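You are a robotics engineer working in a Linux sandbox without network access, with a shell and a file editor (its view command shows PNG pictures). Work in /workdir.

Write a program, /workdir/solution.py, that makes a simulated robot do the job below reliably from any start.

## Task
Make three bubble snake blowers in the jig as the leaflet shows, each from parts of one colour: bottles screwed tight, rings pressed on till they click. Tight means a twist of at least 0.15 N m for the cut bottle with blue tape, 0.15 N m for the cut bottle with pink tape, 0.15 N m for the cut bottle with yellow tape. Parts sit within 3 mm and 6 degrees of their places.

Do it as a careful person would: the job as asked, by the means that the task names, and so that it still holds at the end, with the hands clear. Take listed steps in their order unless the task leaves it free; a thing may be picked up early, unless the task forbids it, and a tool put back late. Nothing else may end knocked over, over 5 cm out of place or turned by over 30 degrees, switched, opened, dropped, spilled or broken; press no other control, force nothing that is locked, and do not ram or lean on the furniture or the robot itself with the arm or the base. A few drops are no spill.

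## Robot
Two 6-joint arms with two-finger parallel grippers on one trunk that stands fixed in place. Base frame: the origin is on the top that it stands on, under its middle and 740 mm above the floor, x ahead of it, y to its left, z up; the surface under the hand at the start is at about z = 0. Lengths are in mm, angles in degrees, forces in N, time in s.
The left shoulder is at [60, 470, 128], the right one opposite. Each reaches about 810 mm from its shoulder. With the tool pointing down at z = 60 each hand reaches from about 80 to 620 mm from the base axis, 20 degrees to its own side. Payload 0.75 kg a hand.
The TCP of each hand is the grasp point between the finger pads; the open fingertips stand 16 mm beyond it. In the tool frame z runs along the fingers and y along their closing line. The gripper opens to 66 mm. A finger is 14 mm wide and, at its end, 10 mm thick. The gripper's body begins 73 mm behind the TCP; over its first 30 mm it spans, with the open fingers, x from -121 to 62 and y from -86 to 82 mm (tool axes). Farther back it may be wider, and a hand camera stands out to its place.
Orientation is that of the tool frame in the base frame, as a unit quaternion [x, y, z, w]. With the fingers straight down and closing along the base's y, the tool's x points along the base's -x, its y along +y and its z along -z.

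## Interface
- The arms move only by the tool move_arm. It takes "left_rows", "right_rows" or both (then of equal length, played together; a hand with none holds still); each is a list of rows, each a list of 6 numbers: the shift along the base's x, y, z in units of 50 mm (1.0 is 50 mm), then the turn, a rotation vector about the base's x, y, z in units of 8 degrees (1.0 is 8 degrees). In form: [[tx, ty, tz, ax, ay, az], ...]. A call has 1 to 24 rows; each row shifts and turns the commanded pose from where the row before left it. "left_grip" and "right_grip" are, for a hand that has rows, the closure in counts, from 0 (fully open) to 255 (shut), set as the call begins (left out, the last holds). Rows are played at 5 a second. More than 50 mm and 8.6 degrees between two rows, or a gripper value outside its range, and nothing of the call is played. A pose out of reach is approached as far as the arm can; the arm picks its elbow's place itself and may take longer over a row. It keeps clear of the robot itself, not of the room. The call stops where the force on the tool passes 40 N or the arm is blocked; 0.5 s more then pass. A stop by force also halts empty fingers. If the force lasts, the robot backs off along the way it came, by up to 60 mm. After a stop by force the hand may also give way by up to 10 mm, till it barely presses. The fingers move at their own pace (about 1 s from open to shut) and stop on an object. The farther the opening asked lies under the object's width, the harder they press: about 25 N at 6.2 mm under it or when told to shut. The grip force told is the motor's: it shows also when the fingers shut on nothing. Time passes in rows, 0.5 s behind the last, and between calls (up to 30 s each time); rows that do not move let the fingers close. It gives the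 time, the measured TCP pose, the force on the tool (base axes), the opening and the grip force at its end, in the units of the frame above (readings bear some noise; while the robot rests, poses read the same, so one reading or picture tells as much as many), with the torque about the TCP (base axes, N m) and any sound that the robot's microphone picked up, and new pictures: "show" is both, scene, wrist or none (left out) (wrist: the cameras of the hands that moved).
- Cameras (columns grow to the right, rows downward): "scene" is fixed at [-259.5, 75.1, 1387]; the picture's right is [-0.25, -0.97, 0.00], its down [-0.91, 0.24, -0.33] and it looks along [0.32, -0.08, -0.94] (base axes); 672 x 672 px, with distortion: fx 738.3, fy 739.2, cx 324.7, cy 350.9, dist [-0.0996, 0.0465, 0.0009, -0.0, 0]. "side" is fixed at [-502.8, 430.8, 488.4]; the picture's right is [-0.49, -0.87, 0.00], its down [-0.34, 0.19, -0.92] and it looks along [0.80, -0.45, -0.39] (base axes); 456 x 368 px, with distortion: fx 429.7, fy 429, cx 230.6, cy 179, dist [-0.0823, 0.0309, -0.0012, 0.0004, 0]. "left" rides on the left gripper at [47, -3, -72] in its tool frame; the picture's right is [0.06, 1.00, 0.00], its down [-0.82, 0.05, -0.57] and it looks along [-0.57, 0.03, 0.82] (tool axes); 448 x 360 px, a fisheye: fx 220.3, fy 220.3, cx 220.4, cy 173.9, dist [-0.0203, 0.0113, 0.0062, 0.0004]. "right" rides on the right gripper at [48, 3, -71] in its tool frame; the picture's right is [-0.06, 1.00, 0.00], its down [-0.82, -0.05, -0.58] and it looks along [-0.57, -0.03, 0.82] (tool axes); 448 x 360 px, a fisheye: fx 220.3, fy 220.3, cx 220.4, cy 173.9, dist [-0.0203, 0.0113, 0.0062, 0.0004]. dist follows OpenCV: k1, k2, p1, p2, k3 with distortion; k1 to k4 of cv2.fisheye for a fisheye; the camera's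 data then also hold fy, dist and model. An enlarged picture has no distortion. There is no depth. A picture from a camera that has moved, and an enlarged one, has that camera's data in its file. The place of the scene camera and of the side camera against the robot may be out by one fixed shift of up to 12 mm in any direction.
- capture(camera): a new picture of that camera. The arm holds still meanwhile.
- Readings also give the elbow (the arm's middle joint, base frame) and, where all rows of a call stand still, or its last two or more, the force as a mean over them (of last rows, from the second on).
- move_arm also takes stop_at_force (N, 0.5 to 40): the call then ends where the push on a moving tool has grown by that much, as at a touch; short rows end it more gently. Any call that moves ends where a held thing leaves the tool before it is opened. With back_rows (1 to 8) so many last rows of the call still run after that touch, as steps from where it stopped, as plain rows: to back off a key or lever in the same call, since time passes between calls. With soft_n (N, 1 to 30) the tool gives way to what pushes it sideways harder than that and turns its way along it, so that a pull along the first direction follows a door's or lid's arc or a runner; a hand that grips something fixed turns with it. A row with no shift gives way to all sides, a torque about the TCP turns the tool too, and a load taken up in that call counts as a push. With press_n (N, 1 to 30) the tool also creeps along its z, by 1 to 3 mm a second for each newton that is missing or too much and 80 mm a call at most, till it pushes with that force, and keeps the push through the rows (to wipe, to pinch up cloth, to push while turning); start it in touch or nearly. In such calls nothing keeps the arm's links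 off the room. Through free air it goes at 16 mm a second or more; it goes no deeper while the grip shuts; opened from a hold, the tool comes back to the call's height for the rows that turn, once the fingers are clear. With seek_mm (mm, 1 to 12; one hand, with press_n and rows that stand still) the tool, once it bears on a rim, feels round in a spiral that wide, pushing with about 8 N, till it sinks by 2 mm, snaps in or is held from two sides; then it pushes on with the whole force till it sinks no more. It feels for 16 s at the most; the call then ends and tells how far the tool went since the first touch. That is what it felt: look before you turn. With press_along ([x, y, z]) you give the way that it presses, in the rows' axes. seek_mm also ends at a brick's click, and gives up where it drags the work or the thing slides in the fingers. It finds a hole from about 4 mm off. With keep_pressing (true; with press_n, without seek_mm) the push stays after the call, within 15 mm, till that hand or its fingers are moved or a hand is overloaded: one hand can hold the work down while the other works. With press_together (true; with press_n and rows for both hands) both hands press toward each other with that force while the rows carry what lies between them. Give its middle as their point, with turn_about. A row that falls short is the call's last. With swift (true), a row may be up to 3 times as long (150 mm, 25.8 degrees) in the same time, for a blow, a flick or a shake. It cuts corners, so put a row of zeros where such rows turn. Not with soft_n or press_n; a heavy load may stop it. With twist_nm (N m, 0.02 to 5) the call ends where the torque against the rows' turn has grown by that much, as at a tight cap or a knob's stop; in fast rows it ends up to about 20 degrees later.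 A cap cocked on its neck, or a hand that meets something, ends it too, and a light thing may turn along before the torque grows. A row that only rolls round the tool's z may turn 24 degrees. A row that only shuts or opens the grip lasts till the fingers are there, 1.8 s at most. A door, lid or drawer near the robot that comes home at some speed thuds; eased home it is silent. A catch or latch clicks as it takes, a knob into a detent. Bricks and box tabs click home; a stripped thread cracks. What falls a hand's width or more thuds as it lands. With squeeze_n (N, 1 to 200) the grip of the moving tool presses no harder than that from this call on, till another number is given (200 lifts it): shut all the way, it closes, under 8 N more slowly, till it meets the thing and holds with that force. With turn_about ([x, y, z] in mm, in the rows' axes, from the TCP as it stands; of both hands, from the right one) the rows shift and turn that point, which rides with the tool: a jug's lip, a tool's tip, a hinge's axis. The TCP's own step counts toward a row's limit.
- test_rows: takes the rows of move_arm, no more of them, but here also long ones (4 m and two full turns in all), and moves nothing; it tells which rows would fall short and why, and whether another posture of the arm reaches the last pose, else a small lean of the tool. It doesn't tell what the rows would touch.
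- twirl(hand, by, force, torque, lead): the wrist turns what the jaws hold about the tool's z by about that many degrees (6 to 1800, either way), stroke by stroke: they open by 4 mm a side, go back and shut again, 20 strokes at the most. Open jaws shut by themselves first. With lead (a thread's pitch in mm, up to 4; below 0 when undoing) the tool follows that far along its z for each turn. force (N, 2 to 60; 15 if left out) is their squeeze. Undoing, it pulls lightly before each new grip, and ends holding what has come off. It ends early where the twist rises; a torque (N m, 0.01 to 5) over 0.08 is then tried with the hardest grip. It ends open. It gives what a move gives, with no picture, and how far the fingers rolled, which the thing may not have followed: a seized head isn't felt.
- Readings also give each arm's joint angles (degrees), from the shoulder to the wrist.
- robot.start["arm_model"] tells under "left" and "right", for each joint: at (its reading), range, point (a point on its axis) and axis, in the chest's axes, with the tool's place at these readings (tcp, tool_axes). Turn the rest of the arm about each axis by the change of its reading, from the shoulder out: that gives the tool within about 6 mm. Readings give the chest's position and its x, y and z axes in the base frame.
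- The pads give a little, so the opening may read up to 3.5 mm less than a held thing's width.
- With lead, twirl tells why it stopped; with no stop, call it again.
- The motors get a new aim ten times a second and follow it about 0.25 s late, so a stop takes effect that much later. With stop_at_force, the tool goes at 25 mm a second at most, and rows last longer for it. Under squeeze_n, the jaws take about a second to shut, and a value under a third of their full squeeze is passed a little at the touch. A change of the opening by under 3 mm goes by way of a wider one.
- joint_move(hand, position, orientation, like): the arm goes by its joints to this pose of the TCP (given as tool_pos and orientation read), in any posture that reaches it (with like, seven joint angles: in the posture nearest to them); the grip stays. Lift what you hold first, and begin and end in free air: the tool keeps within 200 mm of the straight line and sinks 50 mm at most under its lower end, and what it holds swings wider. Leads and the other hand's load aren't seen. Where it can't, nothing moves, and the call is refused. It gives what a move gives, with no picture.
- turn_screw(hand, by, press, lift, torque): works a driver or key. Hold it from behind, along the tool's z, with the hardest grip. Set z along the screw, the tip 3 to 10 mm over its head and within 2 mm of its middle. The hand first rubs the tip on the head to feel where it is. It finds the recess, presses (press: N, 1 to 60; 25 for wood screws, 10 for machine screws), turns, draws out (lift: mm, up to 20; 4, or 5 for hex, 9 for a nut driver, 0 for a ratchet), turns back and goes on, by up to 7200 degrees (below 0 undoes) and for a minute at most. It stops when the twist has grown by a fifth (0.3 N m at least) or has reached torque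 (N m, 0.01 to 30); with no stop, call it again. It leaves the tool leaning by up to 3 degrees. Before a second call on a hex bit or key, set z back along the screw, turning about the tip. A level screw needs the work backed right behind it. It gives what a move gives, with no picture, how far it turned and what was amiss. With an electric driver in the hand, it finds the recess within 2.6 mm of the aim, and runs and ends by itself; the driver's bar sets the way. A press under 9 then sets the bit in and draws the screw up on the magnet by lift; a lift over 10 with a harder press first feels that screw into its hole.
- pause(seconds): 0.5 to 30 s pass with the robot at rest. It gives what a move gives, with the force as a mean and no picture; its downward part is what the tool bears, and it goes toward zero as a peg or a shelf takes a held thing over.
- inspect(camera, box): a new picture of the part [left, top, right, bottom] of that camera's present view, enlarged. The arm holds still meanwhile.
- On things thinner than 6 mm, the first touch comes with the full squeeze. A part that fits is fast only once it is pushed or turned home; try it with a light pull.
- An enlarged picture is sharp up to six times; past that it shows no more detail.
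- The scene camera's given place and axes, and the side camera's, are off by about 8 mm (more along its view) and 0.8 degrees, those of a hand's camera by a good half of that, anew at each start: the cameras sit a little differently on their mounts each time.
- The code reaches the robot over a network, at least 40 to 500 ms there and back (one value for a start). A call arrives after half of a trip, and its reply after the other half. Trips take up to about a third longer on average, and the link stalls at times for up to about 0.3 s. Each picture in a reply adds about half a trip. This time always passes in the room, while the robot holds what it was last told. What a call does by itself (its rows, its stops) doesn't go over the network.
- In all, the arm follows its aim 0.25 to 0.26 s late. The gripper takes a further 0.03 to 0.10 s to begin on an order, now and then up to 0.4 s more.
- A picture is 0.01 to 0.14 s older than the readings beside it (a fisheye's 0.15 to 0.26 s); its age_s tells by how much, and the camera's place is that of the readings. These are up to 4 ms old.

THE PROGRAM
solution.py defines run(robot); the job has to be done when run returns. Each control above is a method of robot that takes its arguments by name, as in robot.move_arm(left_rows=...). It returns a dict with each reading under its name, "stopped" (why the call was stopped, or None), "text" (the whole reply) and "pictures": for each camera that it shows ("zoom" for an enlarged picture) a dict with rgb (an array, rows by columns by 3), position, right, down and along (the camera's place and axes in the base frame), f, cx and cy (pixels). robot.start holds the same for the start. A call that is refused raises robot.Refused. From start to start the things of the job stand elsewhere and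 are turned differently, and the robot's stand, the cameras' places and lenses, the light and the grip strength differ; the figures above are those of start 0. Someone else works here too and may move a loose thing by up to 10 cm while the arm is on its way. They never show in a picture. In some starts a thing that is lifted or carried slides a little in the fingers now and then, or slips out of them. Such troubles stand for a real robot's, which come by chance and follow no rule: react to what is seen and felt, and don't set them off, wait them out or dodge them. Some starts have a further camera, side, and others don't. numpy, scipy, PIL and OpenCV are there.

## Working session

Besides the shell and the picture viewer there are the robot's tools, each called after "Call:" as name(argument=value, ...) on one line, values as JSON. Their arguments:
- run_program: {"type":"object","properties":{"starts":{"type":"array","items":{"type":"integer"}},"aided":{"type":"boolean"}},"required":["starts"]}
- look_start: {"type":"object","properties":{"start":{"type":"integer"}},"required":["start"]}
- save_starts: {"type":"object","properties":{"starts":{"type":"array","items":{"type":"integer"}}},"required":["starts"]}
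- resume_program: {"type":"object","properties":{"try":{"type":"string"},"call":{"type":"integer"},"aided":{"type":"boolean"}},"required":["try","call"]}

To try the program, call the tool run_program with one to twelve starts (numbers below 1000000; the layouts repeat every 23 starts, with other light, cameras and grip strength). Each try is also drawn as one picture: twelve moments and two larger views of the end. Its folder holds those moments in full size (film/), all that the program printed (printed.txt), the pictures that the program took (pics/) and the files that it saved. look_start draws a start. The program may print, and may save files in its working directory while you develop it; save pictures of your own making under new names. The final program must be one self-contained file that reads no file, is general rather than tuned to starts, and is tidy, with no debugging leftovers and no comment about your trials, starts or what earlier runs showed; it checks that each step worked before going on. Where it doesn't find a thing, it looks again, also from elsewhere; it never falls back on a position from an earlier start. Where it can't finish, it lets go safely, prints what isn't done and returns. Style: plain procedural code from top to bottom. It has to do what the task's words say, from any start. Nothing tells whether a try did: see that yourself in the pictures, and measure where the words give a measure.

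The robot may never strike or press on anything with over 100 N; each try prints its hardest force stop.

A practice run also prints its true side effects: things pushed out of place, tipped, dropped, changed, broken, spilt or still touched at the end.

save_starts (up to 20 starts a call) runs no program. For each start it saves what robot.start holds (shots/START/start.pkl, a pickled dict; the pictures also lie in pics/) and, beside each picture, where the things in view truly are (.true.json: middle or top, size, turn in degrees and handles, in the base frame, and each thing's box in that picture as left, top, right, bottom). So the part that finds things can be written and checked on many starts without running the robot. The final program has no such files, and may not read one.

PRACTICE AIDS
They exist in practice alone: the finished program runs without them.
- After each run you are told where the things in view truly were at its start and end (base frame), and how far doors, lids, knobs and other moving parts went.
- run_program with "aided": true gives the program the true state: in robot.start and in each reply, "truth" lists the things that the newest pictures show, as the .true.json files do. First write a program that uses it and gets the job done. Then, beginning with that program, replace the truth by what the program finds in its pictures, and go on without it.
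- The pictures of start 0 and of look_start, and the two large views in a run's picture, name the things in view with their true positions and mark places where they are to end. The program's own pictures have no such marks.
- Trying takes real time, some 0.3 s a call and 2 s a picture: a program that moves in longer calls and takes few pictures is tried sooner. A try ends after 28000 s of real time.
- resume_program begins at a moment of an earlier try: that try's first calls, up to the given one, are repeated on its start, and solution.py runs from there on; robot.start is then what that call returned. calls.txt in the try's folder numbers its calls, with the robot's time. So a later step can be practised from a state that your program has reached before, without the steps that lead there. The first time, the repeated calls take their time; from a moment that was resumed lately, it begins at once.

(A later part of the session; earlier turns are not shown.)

```bash
cd /workdir && cat src/c_vision.py src/d_map.py
```

```text
# ---------------------------------------------------------------- seeing

# hue, its tolerance and the least strength of a patch of that colour
COLOURS = {'blue': (200, 14, .25), 'pink': (-29, 24, .2), 'yellow': (49, 11, .22),
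           'orange': (16, 9, .35), 'wood': (33, 11, .15)}


def blurred(view, sigma):
    if sigma not in view['cache']:
        view['cache'][sigma] = cv2.GaussianBlur(view['rgb'].astype(np.float32), (0, 0), sigma)
    return view['cache'][sigma]


def standing_out(image, size):
    """How much brighter each pixel is than its surroundings, for features under size pixels wide."""
    return cv2.morphologyEx(image, cv2.MORPH_TOPHAT, np.ones((int(size) | 1,) * 2))


def likeness(view, colour):
    """How strongly each pixel has the colour; for a glossy colour, glare counts too."""
    if colour not in view['cache']:
        h, s, v = cv2.split(cv2.cvtColor(blurred(view, .6) / 255, cv2.COLOR_RGB2HSV))
        if colour == 'black':
            like = 2 * np.clip(.45 - v, 0, 1)
        elif colour == 'collar':
            like = 1.5 * standing_out(v * (1 - s), view['f'] / 25) / (v * (1 - s) + .2)
        elif colour.startswith('glossy'):
            glare = np.clip((v - .72) / .15, 0, 1) * np.clip(standing_out(v, view['f'] / 10) / .15, 0, 1)
            hue = COLOURS[colour.split()[1]][0]
            tinted = np.exp(-(np.minimum(np.abs((h - hue + 180) % 360 - 180), 1500 * s) / 35) ** 4)
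            like = np.maximum(likeness(view, colour.split()[1]), .45 * glare * tinted)
        else:
            hue, tolerance, _ = COLOURS[colour]
            like = s * v / (v + .06) * np.exp(-(((h - hue + 180) % 360 - 180) / tolerance) ** 4 / 2)
        view['cache'][colour] = like.astype(np.float32)
    return view['cache'][colour]


def silhouette(view, shape, T, corner, size, step=1):
    """A shape drawn into a window of the view; what shows through a clear wall counts half."""
    def filled(points):
        pixels = np.clip((project(view, apply(T, points)) - corner) / step, -3000, 3000)
        polygon = cv2.convexHull(np.round(pixels * 16).astype(np.int32))
        return cv2.fillConvexPoly(np.zeros(size[::-1], np.uint8), polygon, 1, shift=4)

    height = (eye_of(view) - T[:3, 3]) @ T[:3, 2]
    image = np.zeros(size[::-1], np.float32)
    for solid in shape:
        body = filled(np.vstack([solid['low'], solid['high']])).astype(np.float32)
        if 'hole' in solid and not solid['z'][0] < height < solid['z'][1]:
            ends = filled(solid['hole']['low']), filled(solid['hole']['high'])
            body *= 1 - ends[0] * ends[1]
            if solid.get('clear'):
                body *= 1 - .5 * ends[int(height > solid['z'][0])]
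        image = np.maximum(image, body)
    return image


def mask_out(view, shape, T, margin=2):
    """Mark the pixels that a shape covers as blind."""
    height, width = view['blind'].shape
    eye = apply(inv(T), eye_of(view))
    D = rays(view, mesh(np.arange(1, width + 2, 3), np.arange(1, height + 2, 3))) @ T[:3, :3]
    hit = np.isfinite(first_hit(shape, eye, eye + 100 * D.reshape(-1, 3), margin / 2)[0])
    mask = cv2.resize(hit.reshape(D.shape[:2]).astype(np.float32), None, fx=3, fy=3)
    view['blind'] = np.maximum(view['blind'], mask[:height, :width])


def overlap(view, shape, T, slide=0):
    """How well a shape's colour fills its silhouette, from 0 to 1, at the best of the picture shifts
    up to slide pixels. Also gives that shift and the share of the silhouette that is in sight."""
    colour = shape[0]['colour']
    shape = [solid for solid in shape if solid['colour'] == colour]
    middle, extent = middle_of(shape)
    middle = apply(T, middle)
    centre = np.round(project(view, middle))
    radius = np.abs(project(view, middle + 1.4 * extent * np.vstack([np.eye(3), -np.eye(3)])) - centre).max() + 4
    if radius > 600 or (middle - eye_of(view)) @ view['T'][:3, 2] < 20:
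        return 0., np.zeros(2), 0.
    step = 1 + int(radius) // 40
    half, slide = int(radius / step), int(slide / step)
    drawn = silhouette(view, shape, T, centre - half * step, (2 * half + 1, 2 * half + 1), step)
    near = cv2.dilate(np.ceil(drawn), np.ones((7, 7)))
    offsets = np.arange(-half - slide, half + slide + 1) * step
    pixels = centre + mesh(offsets, offsets)
    least = COLOURS[colour.split()[-1]][2]
    seen = shown(view, pixels).astype(np.float32)
    found = np.clip(sample(likeness(view, colour), pixels) / least * .6 - .3, 0, 1).astype(np.float32) * seen
    both, around, sight = (cv2.matchTemplate(a, b, cv2.TM_CCORR)
                           for a, b in ((found, drawn), (found ** 2, near), (seen, drawn ** 2)))
    total = (drawn ** 2).sum() + 1e-6
    match = both ** 2 / (np.maximum(sight, .6 * total) * (around + .01 * total))
    row, column = np.unravel_index(match.argmax(), match.shape)
    return float(match[row, column]), np.array([column - slide, row - slide]) * step, sight[row, column] / total


def edge_peaks(view, pixels, normals, offsets, colours, top):
    """Strength and place of the picture's edges along each normal, favouring the expected colours."""
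    step = offsets[1] - offsets[0]
    line = pixels[:, None] + normals[:, None] * offsets[:, None]
    image = blurred(view, round(float(np.clip(.6 * step, .6, 2)), 1))
    a, b = (sample(image, line + k * normals[:, None] * max(.7, .7 * step)) for k in (1, -1))
    light = (a - b).mean(-1)
    strength = np.sqrt((light ** 2 + 2 * ((a - b - light[..., None]) ** 2).sum(-1)) / ((a + b).mean(-1) / 2 + 20))
    before, after = np.roll(strength, 1, 1), np.roll(strength, -1, 1)
    peak = (strength >= before) & (strength > after)
    peak[:, [0, -1]] = False
    places = offsets + step * np.clip((before - after) / (2 * (before + after - 2 * strength) - 1e-9), -.5, .5)
    border = (colours[:, 0] != colours[:, 1]) & ~np.isin(colours, ['', 'white', 'paper']).all(1)
    top = top[:, None]
    gate = np.where(border[:, None], 0, np.where(top * light > 0, 1, np.where(top == 0, .3, .12)))
    for colour in set(colours.ravel()) - {'', 'white', 'paper'}:
        a, b = (sample(likeness(view, colour), line + k * normals[:, None] * max(1.8, 1.3 * step)) for k in (1, -1))
        A, B = (colours == colour).T[:, :, None]
        contrast = np.clip((2 * A - 1) * (a - b) / (np.maximum(a, b) + .12) * 1.7, .02, 1)
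        gate = np.where(A & B, gate * .6 * np.clip(np.minimum(a, b) / .15, 0, 1), np.maximum(gate, (A ^ B) * contrast))
    return strength ** 2 / (strength ** 2 + 1) * peak * gate, places, border


def edge_terms(view, edges, T, pivot, sigma, hidden):
    """For the edge points in sight: how a step of the pose moves them, and the edges found near them."""
    X = apply(T, edges[0])
    pixels = project(view, X)
    ok = shown(view, pixels) & ((X - eye_of(view)) @ view['T'][:3, 2] > 10)
    if hidden:
        ok &= ~hidden(view, X)
    if ok.sum() < 12:
        return None
    X, pixels, N = X[ok], pixels[ok], edges[1][ok] @ T[:3, :3].T
    G = np.stack([project(view, X + .05 * axis) - pixels for axis in np.eye(3)], -1) / .05
    tangents = unit(np.einsum('nij,nj->ni', G, np.cross(N, unit(X - eye_of(view)))))
    normals = tangents[:, ::-1] * [1, -1]
    normals *= np.sign(np.einsum('ni,nij,nj->n', normals, G, N))[:, None]
    gradient = np.einsum('ni,nij->nj', normals, G)
    offsets = np.arange(-12, 13) * max(.5, sigma / 4)
    strength, places, border = edge_peaks(view, pixels, normals, offsets, edges[2][ok], edges[3][ok])
    return np.c_[gradient, np.radians(np.cross(X - pivot, gradient))] / sigma, strength, places / sigma, border


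def fit(views, shape, prior, spread, reach, hidden=None):
    """Fit a shape's edges to the views, looking up to reach mm away from the prior pose.

    spread: how far the prior may be off (three shifts, three turns), or its covariance.
    Gives the pose and how much of its outline was found, from 0 to 1."""
    middle, extent = middle_of(shape)
    stiffness = inv(spread if np.ndim(spread) == 2 else np.diag(np.square(spread)))
    scales = [scale_at(view, apply(prior, middle)) for view in views]
    rounds = 2 + max(0, int(np.ceil(np.log(reach * max(scales) / 1.3) / np.log(1.6))))
    T, known, support = prior, {}, 0.
    for level in range(rounds):
        pivot, terms = apply(T, middle), []
        for i, (view, scale) in enumerate(zip(views, scales)):
            eye = apply(inv(T), eye_of(view))
            if i not in known or norm(eye - known[i][0]) > .03 * norm(eye):
                known[i] = eye, visible_edges(shape, eye, np.clip(2.5 / scale, extent / 50, extent / 8))
            terms.append(edge_terms(view, known[i][1], T, pivot, max(.5, reach * scale / 2 / 1.6 ** level), hidden))
        if not any(terms):
            return T, 0.
        J, strength, places, border = map(np.concatenate, zip(*filter(None, terms)))
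        off = np.r_[pivot - apply(prior, middle), rotvec(T[:3, :3] @ prior[:3, :3].T)]
        step = np.zeros(6)
        for _ in range(6):
            weights = strength * np.exp(-(places - (J @ step)[:, None]) ** 2 / 4.5)
            total = weights.sum(1)
            A = J.T * total / (total + .25) / 6
            step = np.linalg.solve(A @ J + stiffness, A @ ((weights * places).sum(1) / (total + 1e-9)) - stiffness @ off)
        T, support = nudge(T, step, pivot), float(np.minimum(total, 1)[border if border.any() else slice(None)].mean())
    return T, support


# ---------------------------------------------------------------- finding parts and calibrating

# outlines as (z, radius)
PROFILES = {'mouthpiece': [(0, 11.2), (6, 8.6), (19, 8.6), (20, 21), (29.7, 21), (30, 17.7), (43.8, 17.7)],
            'valve': [(0, 13), (1.5, 13), (2, 7.5), (25, 7.5)],
            'bottle': [(0, 13), (16, 14.5), (24, 14.5), (36, 20.5), (50, 24), (116, 24)],
            'hood': [(0, 27.5), (22, 26.2)],
            'ring': [(0, 29.5), (13.8, 29.5)]}
PARTS = [(kind, 'orange' if kind == 'valve' else colour) for kind in PROFILES for colour in SOCKETS]
SHAPES = {part: shape_of(*part) for part in PARTS}
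UPRIGHT = {kind: [np.eye(3)] for kind in PROFILES}
TIPPED = {kind: [rot([0, 0, yaw]) @ rot([0, tilt, 0]) for tilt in tilts for yaw in range(0, 360, step)]
          for kind, tilts, step in (('mouthpiece', [95], 30), ('valve', [103], 30), ('bottle', [48, 70, 92], 20),
                                    ('hood', [20], 60), ('ring', [20], 60))}


def height_of(kind):
    return PROFILES[kind][-1][0]


def centre_of(thing):
    """The middle of a thing's coloured portion."""
    coloured = [solid for solid in SHAPES[thing['part']] if solid['colour'] != 'collar']
    return apply(thing['T'], middle_of(coloured)[0])


def lowest(kind, T):
    z, radius = np.array(PROFILES[kind]).T
    return (T[2, 3] + z * T[2, 2] - radius * norm(T[:2, 2])).min()


def patches(view, colour):
    """Middle pixel and size of each patch of a colour that may be a part on the table."""
    mask = ((likeness(view, colour) > COLOURS[colour][2]) & (view['blind'] < .3)).astype(np.uint8)
    _, _, stats, middles = cv2.connectedComponentsWithStats(cv2.morphologyEx(mask, cv2.MORPH_CLOSE, np.ones((3, 3))))
    for stat, pixel in zip(stats[1:], middles[1:]):
        p = at_height(view, pixel, 20)
        scale = scale_at(view, p)
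        if -120 < p[0] < 720 and abs(p[1]) < 760 and scale > .38 and stat[4] > max(16, 80 * scale ** 2):
            yield pixel, stat[2:4].max()


def guesses(view, pixel, size, parts, attitudes):
    """The few parts and poses on the table whose silhouettes suit a patch best."""
    found = []
    for part, R in ((part, R) for part in parts for R in attitudes[part[0]]):
        resting = pose(R, -UP * lowest(part[0], pose(R)))
        middle = centre_of(dict(part=part, T=resting))
        T = shift(*at_height(view, pixel, middle[2]) - middle) @ resting
        match, offset, _ = overlap(view, SHAPES[part], T, max(size / 2, 26 * scale_at(view, T[:3, 3])))
        found.append(dict(part=part, T=shift(*at_height(view, pixel + offset, middle[2]) - middle) @ resting, match=match))
    found.sort(key=lambda guess: -guess['match'])
    return [guess for guess in found[:4] if guess['match'] > max(.4, found[0]['match'] - .15)]


def fit_part(views, guess, spread, reach, hidden=None):
    """A guess fitted to the views, along with the poses that it is easily mistaken for."""
    kind, starts = guess['part'][0], [guess['T']]
    if kind == 'mouthpiece':
        starts.append(guess['T'] @ spin(30))
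    if kind == 'bottle' and lean(guess['T']) > 60:
        middle = apply(inv(guess['T']), centre_of(guess))
        starts.append(guess['T'] @ pose(rot([0, 180, 0]), 2 * middle))
    T, support = max((fit(views, SHAPES[guess['part']], T, spread, reach, hidden) for T in starts), key=lambda f: f[1])
    return dict(part=guess['part'], T=T, support=support)


def sightings(view):
    """The upright parts that one view shows beyond doubt, with their middles in the camera's frame."""
    seen = []
    for colour in {colour for _, colour in PARTS}:
        parts = sorted({part for part in PARTS if part[1] == colour})
        for pixel, size in patches(view, colour):
            best = guesses(view, pixel, size, parts, UPRIGHT)[:1]
            if best and best[0]['match'] > .6 and best[0]['part'][0] != 'bottle':
                thing = fit_part([view], best[0], [25, 25, 12, 3, 3, 20], 5)
                match, _, sight = overlap(view, SHAPES[thing['part']], thing['T'])
                if match > .75 and sight > .9:
                    seen.append(dict(thing, view=view, local=apply(inv(view['T']), centre_of(thing))))
    return seen


def true_camera(arm, view):
    return forward(arm['hand'], view['joints'] + arm['offsets']) @ view['on_tool'] @ arm['mount']


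def calibrate(arms, views):
    """Find each arm's joint offsets and camera mount from parts that were seen more than once."""
    seen = [sighting for view in views for sighting in sightings(view)]
    local = np.array([sighting['local'] for sighting in seen]).reshape(-1, 3)
    distance = norm(local, axis=1, keepdims=True)
    which = np.array([[view is sighting['view'] for view in views].index(True) for sighting in seen], int)
    heights = np.array([height_of(sighting['part'][0]) / 2 for sighting in seen])
    spread = np.r_[np.tile([1.5, 1.5, 1.5, 3, 3, 4, 6, 6, 6, .6, .6, .6], 2), .02]

    def cameras(x):
        for arm, values in zip(arms.values(), x[:-1].reshape(2, 12)):
            arm.update(offsets=values[:6], mount=pose(rot(values[9:]), values[6:9]))
        return np.array([true_camera(arms[view['hand']], view) for view in views])[which]

    def places(x):
        C = cameras(x)
        directions = np.einsum('nij,nj->ni', C[:, :3, :3], unit(local))
        return C[:, :3, 3] + directions * distance * (1 + x[-1]), directions

    def residuals(x, together):
        points, directions = places(x)
        flat = points + directions * ((heights - points[:, 2]) / directions[:, 2])[:, None]
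        weights = together * (directions[:, 2] / distance[:, 0]) ** 2
        miss = points - weights @ flat / weights.sum(1, keepdims=True)
        deep = (miss * directions).sum(1, keepdims=True)
        tips = [apply(arm['on_tool'] @ arm['mount'], arm['tcp']) / 1.5 for arm in arms.values()]
        return np.r_[(deep / (.02 * distance)).ravel(), ((miss - deep * directions) / (.004 * distance)).ravel(),
                     x / spread, np.ravel(tips)]

    x = np.zeros(len(spread))
    same = np.array([[a['part'] == b['part'] for a in seen] for b in seen]).reshape(len(seen), len(seen))
    for gate in (45, 20, 8):
        points = places(x)[0][:, :2]
        together = same & (norm(points[:, None] - points, axis=-1) < gate)
        x = least_squares(residuals, x, args=(together,), loss='cauchy', f_scale=gate / 5, x_scale=spread).x
    cameras(x)
    for view in views:
        view['T'] = true_camera(arms[view['hand']], view)
    return [int((together.sum(1) > 1)[[s['view']['hand'] == hand for s in seen]].sum()) for hand in arms]


def find_fingers(arm, views):
    """Find the TCP in the hand camera's frame from the fingers' outlines."""
    arm['on_tool'] = views[0]['on_tool']
    fixed = [dict(view, T=arm['on_tool']) for view in views]
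    T, _ = fit(fixed, finger_shape(views[0]['width']), np.eye(4), [5, 5, 5, .3, .3, .3], 10, lambda _, X: X[:, 2] < -17)
    arm['tcp'] = apply(inv(arm['on_tool']), T[:3, 3])


def mask_fingers(arm, view):
    R = (view['on_tool'] @ arm['mount'])[:3, :3].T
    mask_out(view, finger_shape(view['width'], True), view['T'] @ pose(R, arm['tcp']))
    if view.get('model') == 'fisheye':
        height, width = view['blind'].shape
        view['blind'][norm(mesh(np.arange(width), np.arange(height)) - [view['cx'], view['cy']], axis=-1) > 1.02 * view['f']] = 1


def hand_view(arm, reply, picture):
    """A hand camera's picture, placed where the camera truly is."""
    view = view_of(picture)
    q = read_joints(reply, arm['hand'])
    view.update(hand=arm['hand'], joints=q, on_tool=inv(forward(arm['hand'], q)) @ view['T'],
                width=reply[arm['hand'] + '_gripper_width'])
    view['T'] = true_camera(arm, view)
    return view
```

```bash
cd /workdir && cat src/e_find.py src/e_furniture.py src/f_motion.py
```

```text
def in_sight(views, thing, count=5):
    """The views that show a thing best."""
    middle = centre_of(thing)
    near = [view for view in views if scale_at(view, middle) > .35 and shown(view, project(view, [middle]))[0]]
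    return sorted(near, key=lambda view: -scale_at(view, middle))[:count]


def judge(views, guess):
    """A guess fitted to all views that show it, and its merit: how well they bear it out."""
    slack = 3 if lean(guess['T']) < 10 else 12
    near = in_sight(views, guess)
    if not near:
        return dict(guess, merit=0.)
    thing = fit_part(near, guess, [15, 15, 2 * slack, slack, slack, 20], 7)
    results = [overlap(view, SHAPES[thing['part']], thing['T'], 2) for view in in_sight(views, thing, 8)]
    matches = sorted((match for match, _, sight in results if sight > .7), reverse=True)
    best = matches[:max(2, len(matches) - 2)]
    sunk = max(0, abs(lowest(thing['part'][0], thing['T']) - 6) - 12)
    thing['merit'] = sum(best) / (len(best) + .25) + thing['support'] - sunk / 40 - .1 * (lean(thing['T']) > 10)
    thing['matches'] = matches
    return thing


def covers(thing, view, pixel):
    """Whether a pixel lies on a thing's coloured portion."""
    reach = max(radius for _, radius in PROFILES[thing['part'][0]])
    return norm(np.cross(centre_of(thing) - eye_of(view), rays(view, pixel))) < reach + 3


def find_parts(views, wanted, known):
    """Look for the wanted parts in the views, among the patches that the known things don't explain."""
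    found, options, wanted = [], [], list(wanted)
    for attitudes, enough in ((UPRIGHT, 1.2), (TIPPED, .8)):
        spots = [(view, colour, *patch) for view in views for colour in {colour for _, colour in wanted}
                 for patch in patches(view, colour)]
        for view, colour, pixel, size in sorted(spots, key=lambda spot: -spot[3]):
            sure = known + found + [option for option in options if option['merit'] > 1.2]
            if not any(thing['part'][1] == colour and covers(thing, view, pixel) for thing in sure):
                parts = sorted({part for part in wanted if part[1] == colour})
                options += [judge(views, guess) for guess in guesses(view, pixel, size, parts, attitudes)]
        for option in sorted(options, key=lambda option: -option['merit']):
            apart = all(norm(centre_of(option) - centre_of(thing)) > 22 for thing in known + found)
            if option['merit'] > enough and option['part'] in wanted and apart:
                wanted.remove(option['part'])
                found.append(option)
    return found


def averaged(views, feature, points):
    """The mean of a picture feature at points in space, over the views that show them."""
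    total, count = 0., 1e-3
    for view in views:
        pixels = project(view, points)
        weight = shown(view, pixels) * np.clip(650 - norm(points - eye_of(view), axis=-1), 0, 200) / 200
        total, count = total + weight * sample(feature(view), pixels), count + weight
    return total / np.maximum(count, .5)


def find_boards(views):
    """The jig and the peg board, each as pose and support, from a top view of the wood on the table."""
    ground = mesh(np.arange(-150, 850, 4), np.arange(-850, 850, 4))
    window = mesh(np.arange(-180, 181, 4), np.arange(-180, 181, 4))
    wood = averaged(views, lambda view: np.clip(likeness(view, 'wood') / .1 - .7, 0, 1),
                    np.concatenate([ground, np.full_like(ground[..., :1], 13)], -1)).astype(np.float32) - .3

    def outside(shape, T, points):
        return (np.abs((points - T[:2, 3]) @ T[:2, :2]) - shape[0]['high'][2, :2]).max(-1)

    def best_place(shape, wood):
        best = (-np.inf,)
        for yaw in range(0, 180, 3):
            out = outside(shape, spin(yaw), window)
            score = cv2.matchTemplate(wood, np.where(out < 0, 1, -1 * (out < 12)).astype(np.float32), cv2.TM_CCORR)
            row, column = np.unravel_index(score.argmax(), score.shape)
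            best = max(best, (score[row, column], yaw, *ground[row + 45, column + 45]))
        guess = shift(*best[2:]) @ spin(best[1])
        near = [view for view in views if scale_at(view, guess[:3, 3]) > .5] or views
        T, support = fit(near, shape, guess, [8, 8, .3, .1, .1, 3], 8)
        return (T, support), np.where(outside(shape, T, ground) < 8, np.float32(0), wood)

    first, rest = best_place(JIG, wood)
    second, other_rest = best_place(JIG, rest)
    if second[1] > first[1]:
        first, rest = second, np.where(other_rest == rest, wood, np.float32(0))
    return first, best_place(PEG_BOARD, rest)[0]


def find_leaflet(views):
    """The pose of the leaflet's stand: its sheet is printed on, and lighter than what surrounds it."""
    foot, top = LEAFLET[0]['low'][0] * [1, 0, 1], LEAFLET[0]['high'][0] * [1, 0, 1]

    def on_sheet(across, up):
        points = mesh(across, up).reshape(-1, 2)
        return foot + points[:, 1:] * unit(top - foot) + points[:, :1] * [0, 1, 0]

    def border(out):
        return np.vstack([on_sheet([-210 - out, 210 + out], np.linspace(20, 277, 8)),
                          on_sheet(np.linspace(-190, 190, 8), [-out, 297 + out])])

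    def grey(view):
        return np.log(blurred(view, .6).mean(-1) + 20)

    def busy(view):
        return cv2.blur(np.clip(standing_out(-grey(view), 7) * 6 - .3, 0, 1), (9, 9))

    def placed(points, places):
        return np.array([apply(shift(x, y) @ spin(yaw), points) for x, y, yaw in places])

    places = mesh(np.arange(440, 620, 20), np.arange(-460, 460, 15), [-12, 0, 12]).reshape(-1, 3)
    score = averaged(views, busy, placed(on_sheet(np.linspace(-190, 190, 9), np.linspace(30, 270, 5)), places)).mean(1)
    places = places[score.argmax()] * [1, 1, 0] + mesh(np.arange(-60, 61, 5), np.arange(-40, 41, 5), np.arange(-15, 16, 2)).reshape(-1, 3)
    inside, outside = placed(border(-4), places), placed(border(4), places)
    score = 0.
    for view in views:
        a, b = project(view, inside), project(view, outside)
        score += (np.clip(sample(grey(view), a) - sample(grey(view), b), -.1, .25) * (shown(view, a) & shown(view, b))).sum(1)
    x, y, yaw = places[score.argmax()]
    return fit(views, LEAFLET, shift(x, y) @ spin(yaw), [4, 4, .3, .1, .1, 1.5], 5)[0]


# ---------------------------------------------------------------- keeping clear of things

LIMITS = np.array([[-165, -95, 20, -160, 8, -160], [165, 62, 150, 160, 121, 160]])
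LEVERS = np.array([8, 8, 7, 2.5, 3.5, 2])  # about how far the hand moves for a degree of each joint
# boxes round the hand as x, |y| and z ranges in the tool frame; the y of a finger counts from its inner face
FINGER_BOXES = np.array([[-4, 10, 0, 10, 0, 16], [-10, 17, 0, 15, -20, 0], [-19, 25, 0, 22, -42, -20], [-28, 31, 0, 28, -73, -42]])
BODY_BOXES = np.array([[-28, 28, 0, 86, -103, -73], [20, 63, 0, 16, -103, -70], [-121, -28, 0, 25, -142, -93],
                       [-36, 36, 0, 42, -230, -100]])


def skin(profile, step, margin=0.):
    """Points (x, y, z, margin) on the surface of a round body with an outline of (z, radius)."""
    outline = np.array([(profile[0][0], 0), *profile, (profile[-1][0], 0)], float)
    rings = [p for a, b in zip(outline, outline[1:]) for p in np.linspace(a, b, int(norm(b - a) / step) + 1, endpoint=False)]
    points = np.vstack([circle(radius, z, int(2 * np.pi * radius / step) + 1) for z, radius in rings])
    return np.c_[points, np.full(len(points), margin)]


def slab(low, high, step, margin=0.):
    """Points (x, y, z, margin) on the top and the sides of the solid between two oblongs."""
    faces = [high] + [[low[i], low[i - 1], high[i - 1], high[i]] for i in range(4)]
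    points = []
    for a, b, c, d in faces:
        across = int(norm(b - a) / step) + 2
        points.append(np.linspace(np.linspace(a, b, across), np.linspace(d, c, across), int(norm(d - a) / step) + 2).reshape(-1, 3))
    return np.c_[np.vstack(points), np.full(len(np.vstack(points)), margin)]


def moved(T, points):
    return np.c_[apply(T, points[:, :3]), points[:, 3]]


SKINS = {kind: skin(profile, 8) for kind, profile in PROFILES.items()}
ROBOT_SKIN = np.vstack([skin([(0, 52), (60, 48), (62, 34), (95, 34)], 14, 5),
                        moved(pose(rot([0, -14, 0]), [0, 0, 80]), skin([(0, 20), (500, 20)], 20, 14))] +
                       [moved(shift(60, y), skin([(0, 105), (14, 105), (15, 68), (80, 68), (81, 55), (165, 55)], 18, 8))
                        for y in (-SHOULDER[1], SHOULDER[1])])


def furniture_skin(job):
    sockets = [moved(shift(x), skin([(12, 28), (41.2, 28)], 8)) for x in SOCKETS.values()]
    pegs = [moved(shift(*peg['axis']), skin([(14, 8), (34, 8)], 8)) for peg in PEG_BOARD[1:]]
    return np.vstack([ROBOT_SKIN, moved(job['leaflet'], slab(LEAFLET[0]['low'], LEAFLET[0]['high'], 18, 7)),
                      moved(job['jig'], np.vstack([slab(JIG[0]['low'], JIG[0]['high'], 10, 1)] + sockets)),
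                      moved(job['peg board'], np.vstack([slab(PEG_BOARD[0]['low'], PEG_BOARD[0]['high'], 10, 1)] + pegs))])


def obstacles(job, *leave_out):
    return np.vstack([job['furniture']] + [moved(thing['T'], SKINS[thing['part'][0]]) for thing in job['things']
                                           if not any(thing is other for other in leave_out)])


def hand_room(tool, width, points):
    """The distance from the hand, open to width, to the nearest of the points or to the table."""
    boxes = np.vstack([FINGER_BOXES + np.array([0, 0, 1, 1, 0, 0]) * width / 2, BODY_BOXES])
    centres, halves = (boxes[:, 1::2] + boxes[:, ::2]) / 2, (boxes[:, 1::2] - boxes[:, ::2]) / 2
    up = tool[2, :3] * [1, -np.sign(tool[2, 1]), 1]
    table = (tool[2, 3] + centres @ up - halves @ np.abs(up)).min() + 5
    P = (points[:, :3] - tool[:3, 3]) @ tool[:3, :3]
    P[:, 1] = np.abs(P[:, 1])
    near = (P[:, 1] < 120) & (np.abs(P[:, 0] + 30) < 125) & (np.abs(P[:, 2] + 105) < 155)
    gaps = np.maximum(np.abs(P[near, None] - centres) - halves, 0)
    return min(table, (np.sqrt((gaps * gaps).sum(-1).min(1)) - points[near, 3]).min(initial=30))


def body_room(T, length, radius, points):
    """The distance from a cylinder along T's z to the nearest of the points."""
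    P = (points[:, :3] - T[:3, 3]) @ T[:3, :3]
    side = np.maximum(np.hypot(P[:, 0], P[:, 1]) - radius, 0)
    return (np.hypot(side, np.maximum(np.abs(P[:, 2] - length / 2) - length / 2, 0)) - points[:, 3]).min(initial=1e3)


def part_room(kind, T, points):
    return body_room(T, height_of(kind), max(radius for _, radius in PROFILES[kind]), points)


def arm_room(hand, q, width, points):
    """The least room round the hand and the forearm, the arm's own upper arm included."""
    upper, fore, tool = links(hand, q)
    own = np.c_[apply(upper, np.linspace(UP * 40, UP * 220, 7)), np.full(7, 32)]
    return min(hand_room(tool, width, np.vstack([points, own])), body_room(fore, FOREARM, 32, points[points[:, 2] > 60]))


def joints_for(arm, T):
    """The true joint angles that put the TCP at T, or None where the arm can't take them."""
    q = inverse(arm['hand'], T @ shift(*-tcp_offset(arm)))
    return q if q is not None and (q > LIMITS[0]).all() and (q < LIMITS[1]).all() else None


def tcp_offset(arm):
    return apply(arm['on_tool'] @ arm['mount'], arm['tcp']) if 'tcp' in arm else np.zeros(3)


def tool_of(arm):
    """Where the tool truly is."""
    return forward(arm['hand'], arm['q']) @ shift(*tcp_offset(arm))


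def home_of(hand):
    return inverse(hand, pointing([270, 480 * SIDE[hand], 250]))


def between(a, b, step):
    return np.linspace(a, b, int(norm((b - a) * LEVERS) / step) + 2)[1:]


def route(job, arm, goal):
    """Joint angles that lead to the goal with room for the arm and for what it holds."""
    hand, held = arm['hand'], arm['held']
    other = next(other for other in job['arms'].values() if other is not arm)
    _, fore, tool = links(other['hand'], other['q'])
    points = np.vstack([obstacles(job, held), np.c_[apply(fore, np.linspace(0 * UP, FOREARM * UP, 6)), np.full(6, 50)],
                        np.c_[apply(tool, [[0, 0, -20], [-20, 0, -110]]), [70, 115]]])

    def room(q):
        gap = arm_room(hand, q, arm['width'], points)
        if held:
            T = forward(hand, q) @ arm['grip']
            gap = min(gap, part_room(held['part'][0], T, points), lowest(held['part'][0], T))
        return gap

    ends = [(q, room(q)) for q in (arm['q'], goal)]

    def clear(q):
        return room(q) > min(22, *(gap - 2 + .12 * norm((q - end) * LEVERS) for end, gap in ends))

    nodes = [arm['q'], goal, home_of(hand)]
    for (q, _), rise, share in itertools.product(ends, (35, 90, 170), (0, .12, .3)):
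        T = forward(hand, q)
        inward = (SHOULDER * [1, SIDE[hand], 1] - T[:3, 3]) * [share, share, 0]
        nodes.append(joints_for(arm, shift(*inward + UP * rise) @ T))
    nodes += [joints_for(arm, pointing([x, y * SIDE[hand], 300], heading * SIDE[hand], 15))
              for x, y, heading in itertools.product((180, 330), (120, 300), (-130, -50, 30))]
    nodes = np.array(nodes[:2] + [q for q in nodes[2:] if q is not None and clear(q)])
    cost = norm((nodes[:, None] - nodes) * LEVERS, axis=-1) + 30
    checked = {}
    while True:
        length, before = dijkstra(cost, indices=1, return_predecessors=True)
        if np.isinf(length[0]):
            raise RuntimeError('no free way for the %s arm' % hand)
        hops, node = [], 0
        while node != 1:
            hops.append((node, before[node]))
            node = before[node]
        for a, b in hops:
            if (a, b) not in checked:
                checked[a, b] = all(clear(q) for q in between(nodes[a], nodes[b], 20))
            if not checked[a, b]:
                cost[a, b] = cost[b, a] = np.inf
                break
        else:
            return [q for a, b in hops for q in between(nodes[a], nodes[b], 30 if held else 42)]


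# ---------------------------------------------------------------- moving

PLAY = np.array([.2, .55, .55, .15, .2, .15])  # how far a joint's aim runs ahead of the joint when it moves
STILL = [0.] * 6


def take_reading(job, reply):
    for hand, arm in job['arms'].items():
        arm.update(reply=reply, q=read_joints(reply, hand) + arm['offsets'], width=reply[hand + '_gripper_width'])
        if arm['held']:
            arm['held']['T'] = tool_of(arm) @ arm['grip']


def reset_aim(arm):
    """After a stop, the robot aims at where the hand has got to."""
    arm.update(aim=arm['q'] - arm['offsets'], lead=np.zeros(6))


def rows_for(arm, path):
    """Rows that lead the joints along a path, taking up each joint's play where it turns round."""
    rows, q = [], arm['q']
    for target in path:
        lead = np.where(np.abs(target - q) > .02, np.sign(target - q) * PLAY, arm['lead'])
        aim = arm['aim'] + target - q + lead - arm['lead']
        A, B = forward(arm['hand'], arm['aim']), forward(arm['hand'], aim)
        row = np.r_[(B[:3, 3] - A[:3, 3]) / 50, rotvec(B[:3, :3] @ A[:3, :3].T) / 8]
        count = int(max(norm(row[:3]), norm(row[3:])) / .98) + 1
        rows += [(row / count).tolist()] * count
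        arm.update(aim=aim, lead=lead)
        q = target
    return rows


def drive(job, paths, show=False, **options):
    """Play a path of joint angles for each hand named; gives the last reply."""
    arms = [job['arms'][hand] for hand in paths]
    rows = {arm['hand'] + '_rows': rows_for(arm, paths[arm['hand']]) for arm in arms}
    count = max(1, max(map(len, rows.values())) + 2 * show)
    for first in range(0, count, 24):
        last = min(first + 24, count)
        reply = job['robot'].move_arm(**{key: (value + [STILL] * count)[first:last] for key, value in rows.items()},
                                      show='wrist' if show and last == count else 'none', **options)
        if reply['stopped']:
            break
    goals = [(paths[arm['hand']] or [arm['q']])[-1] for arm in arms]
    take_reading(job, reply)
    for arm, goal in zip(arms, goals):
        arm['lead'] = np.clip(arm['lead'] + goal - arm['q'], -PLAY, PLAY)
        if reply['stopped']:
            reset_aim(arm)
    return reply


def line_to(arm, goal, step):
    """Joint angles along the straight line from the tool's pose to the goal."""
    start = tool_of(arm)
    way = np.r_[goal[:3, 3] - start[:3, 3], rotvec(goal[:3, :3] @ start[:3, :3].T)]
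    count = int(max(norm(way[:3]), 2 * norm(way[3:])) / step) + 1
    path = [inverse(arm['hand'], nudge(start, way * k / count, start[:3, 3]) @ shift(*-tcp_offset(arm)))
            for k in range(1, count + 1)]
    if any(q is None for q in path):
        raise RuntimeError('out of reach of the %s arm' % arm['hand'])
    return path


def glide(job, arm, goal, step=10., **options):
    return drive(job, {arm['hand']: line_to(arm, goal, step)}, **options)


def settle(job, arm, goal, point=(0, 0, 0), within=.8):
    """Correct the pose till a point that rides with the tool is where the goal puts it."""
    for _ in range(5):
        miss = apply(tool_of(arm), point) - apply(goal, point)
        if norm(miss * [1, 1, .6]) < within and norm(rotvec(goal[:3, :3] @ tool_of(arm)[:3, :3].T)) < 1.2 * within:
            return True
        glide(job, arm, goal)
    return False


def travel(job, arm, goal, **options):
    """Go by a free way to the tool pose or the joint angles goal."""
    q = goal if np.ndim(goal) == 1 else joints_for(arm, goal)
    if q is None:
        raise RuntimeError('out of reach of the %s arm' % arm['hand'])
    reply = drive(job, {arm['hand']: route(job, arm, q)}, **options)
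    if reply['stopped']:
        raise RuntimeError('the %s arm was stopped: %s' % (arm['hand'], reply['stopped']))
    return reply


def set_fingers(job, arm, width, squeeze=200, **options):
    counts = int(np.clip(round(255 * (1 - width / 66)), 0, 255))
    return drive(job, {arm['hand']: []}, squeeze_n=squeeze, **{arm['hand'] + '_grip': counts}, **options)


def look(job, arm, reply=None):
    """The hand camera's view: from a reply that holds its picture, or else a new one."""
    if not (reply and arm['hand'] in (reply.get('pictures') or ())):
        reply = job['robot'].capture(camera=arm['hand'])
    view = hand_view(arm, arm['reply'], reply['pictures'][arm['hand']])
    if 'tcp' in arm:
        arm['on_tool'] = view['on_tool']
        mask_fingers(arm, view)
    return view
```

```bash
cd /workdir && cat src/g_plan.py src/h_survey.py dev/x1.py build.py dev/t1.py dev/t2.py dev/lag2.py; ls dev runs
```

```text
# ---------------------------------------------------------------- choosing hands, grasps and resting places

WIDTHS = {'mouthpiece': 35.4, 'valve': 15., 'bottle': 48., 'hood': 54., 'ring': 59.}
GRIP_HEIGHTS = {'mouthpiece': [38], 'valve': [20.5], 'bottle': [96, 68], 'hood': [11], 'ring': [7.5]}
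RISES = {'mouthpiece': 48, 'valve': 40, 'bottle': 42, 'hood': 36, 'ring': 36}  # straight way down to a part or a place
HEADINGS = np.arange(0, 360, 20)
TILTS = [0, 15, -15, 30, -30, 45, -45, 60, -60, 75]


def opening_for(kind):
    return min(66., WIDTHS[kind] + 18)


def grasp_of(kind, height, tilt, heading):
    """A tool pose in a part's frame. An upright hand holds a bottle on its own axis, so as to twirl it."""
    return pointing(UP * height, heading, tilt) @ shift(0 if kind == 'bottle' else -2.5, 0, -11)


def strain(arm, kind, tool, points):
    """How awkward it is to come straight down to a tool pose with open fingers; infinite where it can't be done."""
    if tool[2, 2] > -.2 or abs(tool[2, 1]) > .45:
        return np.inf
    path = [joints_for(arm, shift(z=rise) @ tool) for rise in np.linspace(0, RISES[kind], 4)]
    if any(q is None for q in path):
        return np.inf
    room = 12.
    for q in path:
        room = min(room, arm_room(arm['hand'], q, opening_for(kind), points))
        if room < 1:
            return np.inf
    _, _, elbow, roll, pitch, twist = np.abs(path[0])
    return (12 / room + (max(0, 55 - elbow) / 15) ** 2 + (roll / 70) ** 2 + (twist / 170) ** 2 + max(0, 25 - pitch) / 10
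            + ((180 - lean(tool)) / 30) ** 2 + 20 * tool[2, 1] ** 2)


def place_at(T, **more):
    """A pose of a part, with room to remember how awkward its grasps are."""
    return dict(more, T=T, strains={})


def strains_at(place, arm, kind, height, tilt, points):
    key = arm['hand'], height, tilt
    if key not in place['strains']:
        screwed = place.get('socket') and kind == 'bottle'
        barred = screwed and (tilt, height) != (0, GRIP_HEIGHTS[kind][0])
        place['strains'][key] = np.array([np.inf if barred else strain(arm, kind, place['T'] @ grasp_of(kind, height, tilt, heading), points)
                                          for heading in HEADINGS])
    return place['strains'][key]


def best_move(job, kind, start, goal, points):
    """The best way for one hand to take a part from one place to another."""
    best = dict(cost=np.inf)
    turns = HEADINGS - HEADINGS[:, None]
    for tilt, height, arm in itertools.product(TILTS, GRIP_HEIGHTS[kind], job['arms'].values()):
        if (tilt / 30) ** 2 + 2 > best['cost']:
            break
        picks = strains_at(start, arm, kind, height, tilt, points)
        if np.isinf(picks).all():
            continue
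        costs = picks[:, None] + strains_at(goal, arm, kind, height, tilt, points) + (height != GRIP_HEIGHTS[kind][0])
        if kind == 'mouthpiece' and goal.get('socket'):
            costs[turns % 60 != 0] = np.inf
        i, j = np.unravel_index(costs.argmin(), costs.shape)
        if costs[i, j] < best['cost']:
            best = dict(cost=costs[i, j], arm=arm, grasp=grasp_of(kind, height, tilt, HEADINGS[i]),
                        goal=goal['T'] @ spin(turns[i, j]), socket=goal.get('socket'))
    return best


def resting_places(kind, points):
    """Free places on the table, some that suit each hand and some that suit both."""
    spots = mesh(np.arange(120, 481, 15), np.arange(-420, 421, 15)).reshape(-1, 2)
    tree = cKDTree(points[points[:, 2] < 200, :2])
    room = tree.query(spots)[0] - WIDTHS[kind] / 2
    left, right = (norm(spots - SHOULDER[:2] * [1, s], axis=1) for s in SIDE.values())
    places = []
    for reach, count in ((np.maximum(left, right), 3), (np.abs(left - 350), 2), (np.abs(right - 350), 2)):
        score = np.where(room > 18, reach - 2 * np.minimum(room, 70), np.inf)
        for _ in range(count):
            if np.isfinite(score.min()):
                spot = spots[score.argmin()]
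                places.append(place_at(shift(*spot)))
                score[norm(spots - spot, axis=1) < 70] = np.inf
    return places


def pinned(thing, points):
    """Whether something lies on an upright thing."""
    kind = thing['part'][0]
    above = thing['T'] @ shift(z=height_of(kind) + 2)
    return lean(thing['T']) < 10 and body_room(above, RISES[kind], WIDTHS[kind] / 2 - 4, points) < 1


def next_move(job, thing, goal, points, via=()):
    """The first move of the best way to bring a thing to the goal: directly, or by way of a resting place.

    Without a goal, the move to the best resting place."""
    kind, start = thing['part'][0], place_at(thing['T'])
    best = dict(cost=np.inf)
    if pinned(thing, points):
        return best
    if goal and lean(thing['T']) < 10:
        best = best_move(job, kind, start, goal, points)
    if best['cost'] > 9:
        for place in resting_places(kind, points):
            move = best_move(job, kind, start, place, points)
            if goal and move['cost'] < best['cost']:
                move['cost'] += 2 + best_move(job, kind, place, goal, points)['cost']
            best = min(best, move, key=lambda option: option['cost'])
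    return best


# ---------------------------------------------------------------- surveying the table

# x, y and heading of the left hand's views; the right hand's mirror them
STATIONS = [(330, 540, 80), (420, 380, -5), (400, 170, -30), (170, 170, 0), (280, 90, -90), (330, 330, -90), (260, 400, -160)]


def new_job(robot):
    arms = {hand: dict(hand=hand, offsets=np.zeros(6), mount=np.eye(4), held=None) for hand in SIDE}
    job = dict(robot=robot, arms=arms, things=[])
    take_reading(job, robot.start)
    for arm in arms.values():
        reset_aim(arm)
    return job


def tour(job, stations, height):
    """Both hands' views from high over the table. The hands take turns in the middle."""
    views = []
    for pair in list(zip(stations, stations[2:] + stations[:2])) + [None]:
        paths = {}
        for i, (hand, arm) in enumerate(job['arms'].items()):
            goal = home_of(hand)
            if pair:
                x, y, heading = pair[i]
                goal = inverse(hand, pointing([x, y * SIDE[hand], height], heading * SIDE[hand]))
            paths[hand] = list(between(arm['q'], goal, 45))
        reply = drive(job, paths, show=bool(pair))
        if pair:
            views += [look(job, arm, reply) for arm in job['arms'].values()]
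    return views


def survey(job):
    """Calibrate the arms and find the jig, the peg board, the leaflet and the parts."""
    arms = job['arms']
    views = tour(job, STATIONS, 235)
    for hand, arm in arms.items():
        own = [view for view in views if view['hand'] == hand]
        find_fingers(arm, own)
        for view in own:
            mask_fingers(arm, view)
    calibrate(arms, views)
    take_reading(job, arms['left']['reply'])
    (job['jig'], _), (job['peg board'], _) = find_boards(views)
    job['leaflet'] = find_leaflet(views)
    job['furniture'] = furniture_skin(job)
    job['things'] = find_parts(views, PARTS, [])
    return views


import pickle, time
def run(robot):
    job=new_job(robot); t0=time.time()
    views=survey(job)
    for v in views: v['cache']={}
    job['robot']=None
    pickle.dump((job,views),open('job.pkl','wb')); job['robot']=robot
    np.set_printoptions(precision=1,suppress=True,linewidth=200)
    print('survey',time.time()-t0,len(job['things']))
    rng=np.random.default_rng(0); log=[]
    for hand,arm in job['arms'].items():
        for p in ([300,300,200],[310,20,200],[200,200,190]):
            T=pointing(np.array(p)*[1,SIDE[hand],1],-40*SIDE[hand]); travel(job,arm,T)
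            for d in ([0,0,0],[0,0,-20],[2,0,0],[0,-2,0],[-1,1,1]):
                T=shift(*d)@T; E=[]
                for k in range(4):
                    a0,q0,l0=arm['aim'].copy(),arm['q'].copy(),arm['lead'].copy()
                    glide(job,arm,T); e=tool_of(arm)[:3,3]-T[:3,3]; E.append(e); log.append((hand,a0,q0,l0,arm['aim'].copy(),arm['q'].copy(),joints_for(arm,T)))
                    if norm(e)<.7: break
                print(hand,p,d,*E)
        travel(job,arm,home_of(hand))
    pickle.dump(log,open('log.pkl','wb'))
import glob,sys
def source(): return ''.join(open(f).read() for f in sorted(glob.glob('/workdir/src/*.py')))
if __name__=='__main__':
    s=source().rstrip()+'\n'
    open('/workdir/dev/sol.py','w').write(s)
    if len(sys.argv)>1: open('/workdir/solution.py','w').write(s+''.join('\n\n'+open(f).read() for f in sys.argv[1:] if f!='final'))
import sys,pickle,json,time; sys.path.insert(0,'/workdir/dev')
from sol import *
np.set_printoptions(precision=1,suppress=True,linewidth=200)
def truth(s):
    out=[]
    for t in json.load(open(f'/workdir/shots/{s%23}/pics/000_scene.true.json'))['things']:
        k=[k for k in PROFILES if k in t['name']]; c=[c for c in SOCKETS if c in t['name']]
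        out.append(dict(t,part=(k[0] if k else 'peg',c[0] if c else 'orange')))
    return out
def prep(s,run='009'):
    log=pickle.load(open(f'/workdir/runs/{run}_start{s}/log.pkl','rb'))
    arms={h:dict(hand=h,offsets=np.zeros(6),mount=np.eye(4)) for h in SIDE}; views=[]
    for h,a in arms.items():
        vs=[hand_view(a,r,r['pictures'][h]) for r in log]; find_fingers(a,vs)
        for v in vs: mask_fingers(a,v)
        views+=vs
    n=calibrate(arms,views)
    return log,arms,views,n
if __name__=='__main__':
  for s in map(int,sys.argv[1:]):
    t0=time.time(); log,arms,views,n=prep(s); t1=time.time()-t0; th=truth(s); E=[]
    for v in views:
        for g in sightings(v):
            p=at_height(v,project(v,centre_of(g)),height_of(g['part'][0])/2)
            e=min((p[:2]-t['centre'][:2] for t in th if t['part']==g['part']),key=norm); E.append(e)
    E=np.array(E); d=norm(E,axis=1)
    print(s,'%.0fs'%t1,n,'bad',(d>15).sum(),'mean',E[d<15].mean(0),'err',np.percentile(d[d<15],[50,90,100]),*[a['offsets'] for a in arms.values()],flush=True)
    for v in views: v['cache']={}
    pickle.dump((log,arms,views),open(f'/workdir/tmp/prep{s}.pkl','wb'))
from t1 import *
def report(s,found,lim=1.15):
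    th=truth(s); out=[]; used=[]
    mid=lambda g: apply(g['T'],[0,0,height_of(g['part'][0])/2])
    for t in th:
        if t['part'][0]=='peg': continue
        c=[g for g in found if g['part']==t['part']]
        g=min(c,key=lambda g:norm(mid(g)-t['centre'])) if c else None
        if g is None or norm(mid(g)-t['centre'])>18: out.append(f"MISS {t['part']} {t['centre']} tilt {t['tilt']}"); continue
        used.append(id(g))
        if abs(t['tilt']-lean(g['T']))>5 or g['merit']<lim: out.append(f"{t['part']} err {mid(g)-t['centre']} tilt {t['tilt']}/{lean(g['T']):.0f} merit {g['merit']:.2f} sup {g['support']:.2f} {np.round(g['matches'],2).tolist()}")
    out+=[f"FALSE {g['part']} {mid(g)} tilt {lean(g['T']):.0f} merit {g['merit']:.2f} sup {g['support']:.2f} {np.round(g['matches'],2).tolist()}" for g in found if id(g) not in used]
    return out
if __name__=='__main__':
  for s in map(int,sys.argv[1:]):
    log,arms,views=pickle.load(open(f'/workdir/tmp/prep{s}.pkl','rb'))
    J,B,L=pickle.load(open(f'/workdir/tmp/furn{s}.pkl','rb'))
    t0=time.time(); found=find_parts(views,PARTS,[])
    print(s,'%.0fs'%(time.time()-t0),*report(s,found,1.05),sep='\n    ',flush=True)
    pickle.dump(found,open(f'/workdir/tmp/found{s}.pkl','wb'))
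from t1 import *
np.set_printoptions(precision=2,suppress=True,linewidth=220)
rows=[]
for r,(s,h) in enumerate([(0,'left'),(0,'right'),(15,'left')]):
    log=[l for l in pickle.load(open(f'/workdir/runs/010_start{s}/log.pkl','rb')) if l[0]==h]
    off=pickle.load(open(f'/workdir/runs/010_start{s}/job.pkl','rb'))[0]['arms'][h]['offsets']
    a0,q0,l0,a1,q1,g=(np.array([l[i] for l in log]) for i in range(1,7))
    grp=np.digitize(q1[:,2]-off[2],[55,95]); tiles=[]
    for j in range(6):
        im=np.full((260,260,3),255,np.uint8); y=(a1-q1+off)[:,j]; y=y-np.median(y)
        for k in np.arange(-1.5,1.6,.5): cv2.line(im,(0,int(130+k*80)),(260,int(130+k*80)),(220,)*3); cv2.line(im,(int(130+k*80),0),(int(130+k*80),260),(220,)*3)
        for x,yy,c in zip(np.clip((q1-q0)[:,j],-1.5,1.5),y,grp): cv2.circle(im,(int(130+x*80),int(130-yy*80)),2,[(0,0,255),(0,150,0),(255,0,0)][c],-1)
        tiles.append(im)
    rows.append(np.hstack(tiles))
    if r==0:
        for i in range(20,36): print((a1-a0)[i],(q1-q0)[i])
cv2.imwrite('/workdir/tmp/a.png',np.vstack(rows))
dev:
__pycache__
base.py
cal1.py
cal2.py
cal3.py
crop.py
crop2.py
det.py
exp.py
lag.py
lag2.py
ortho.py
shapefit.py
shapefit2.py
shapefit3.py
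sol.py
t1.py
t2.py
t3.py
trunk.py
vis.py
x1.py

runs:
002_start0
004_start0
005_start0
006_start0
007_start0
008_start0
008_start12
008_start8
009_start1
009_start11
009_start13
009_start15
009_start19
009_start20
009_start21
009_start3
009_start4
009_start6
009_start7
009_start9
010_start0
010_start15
```

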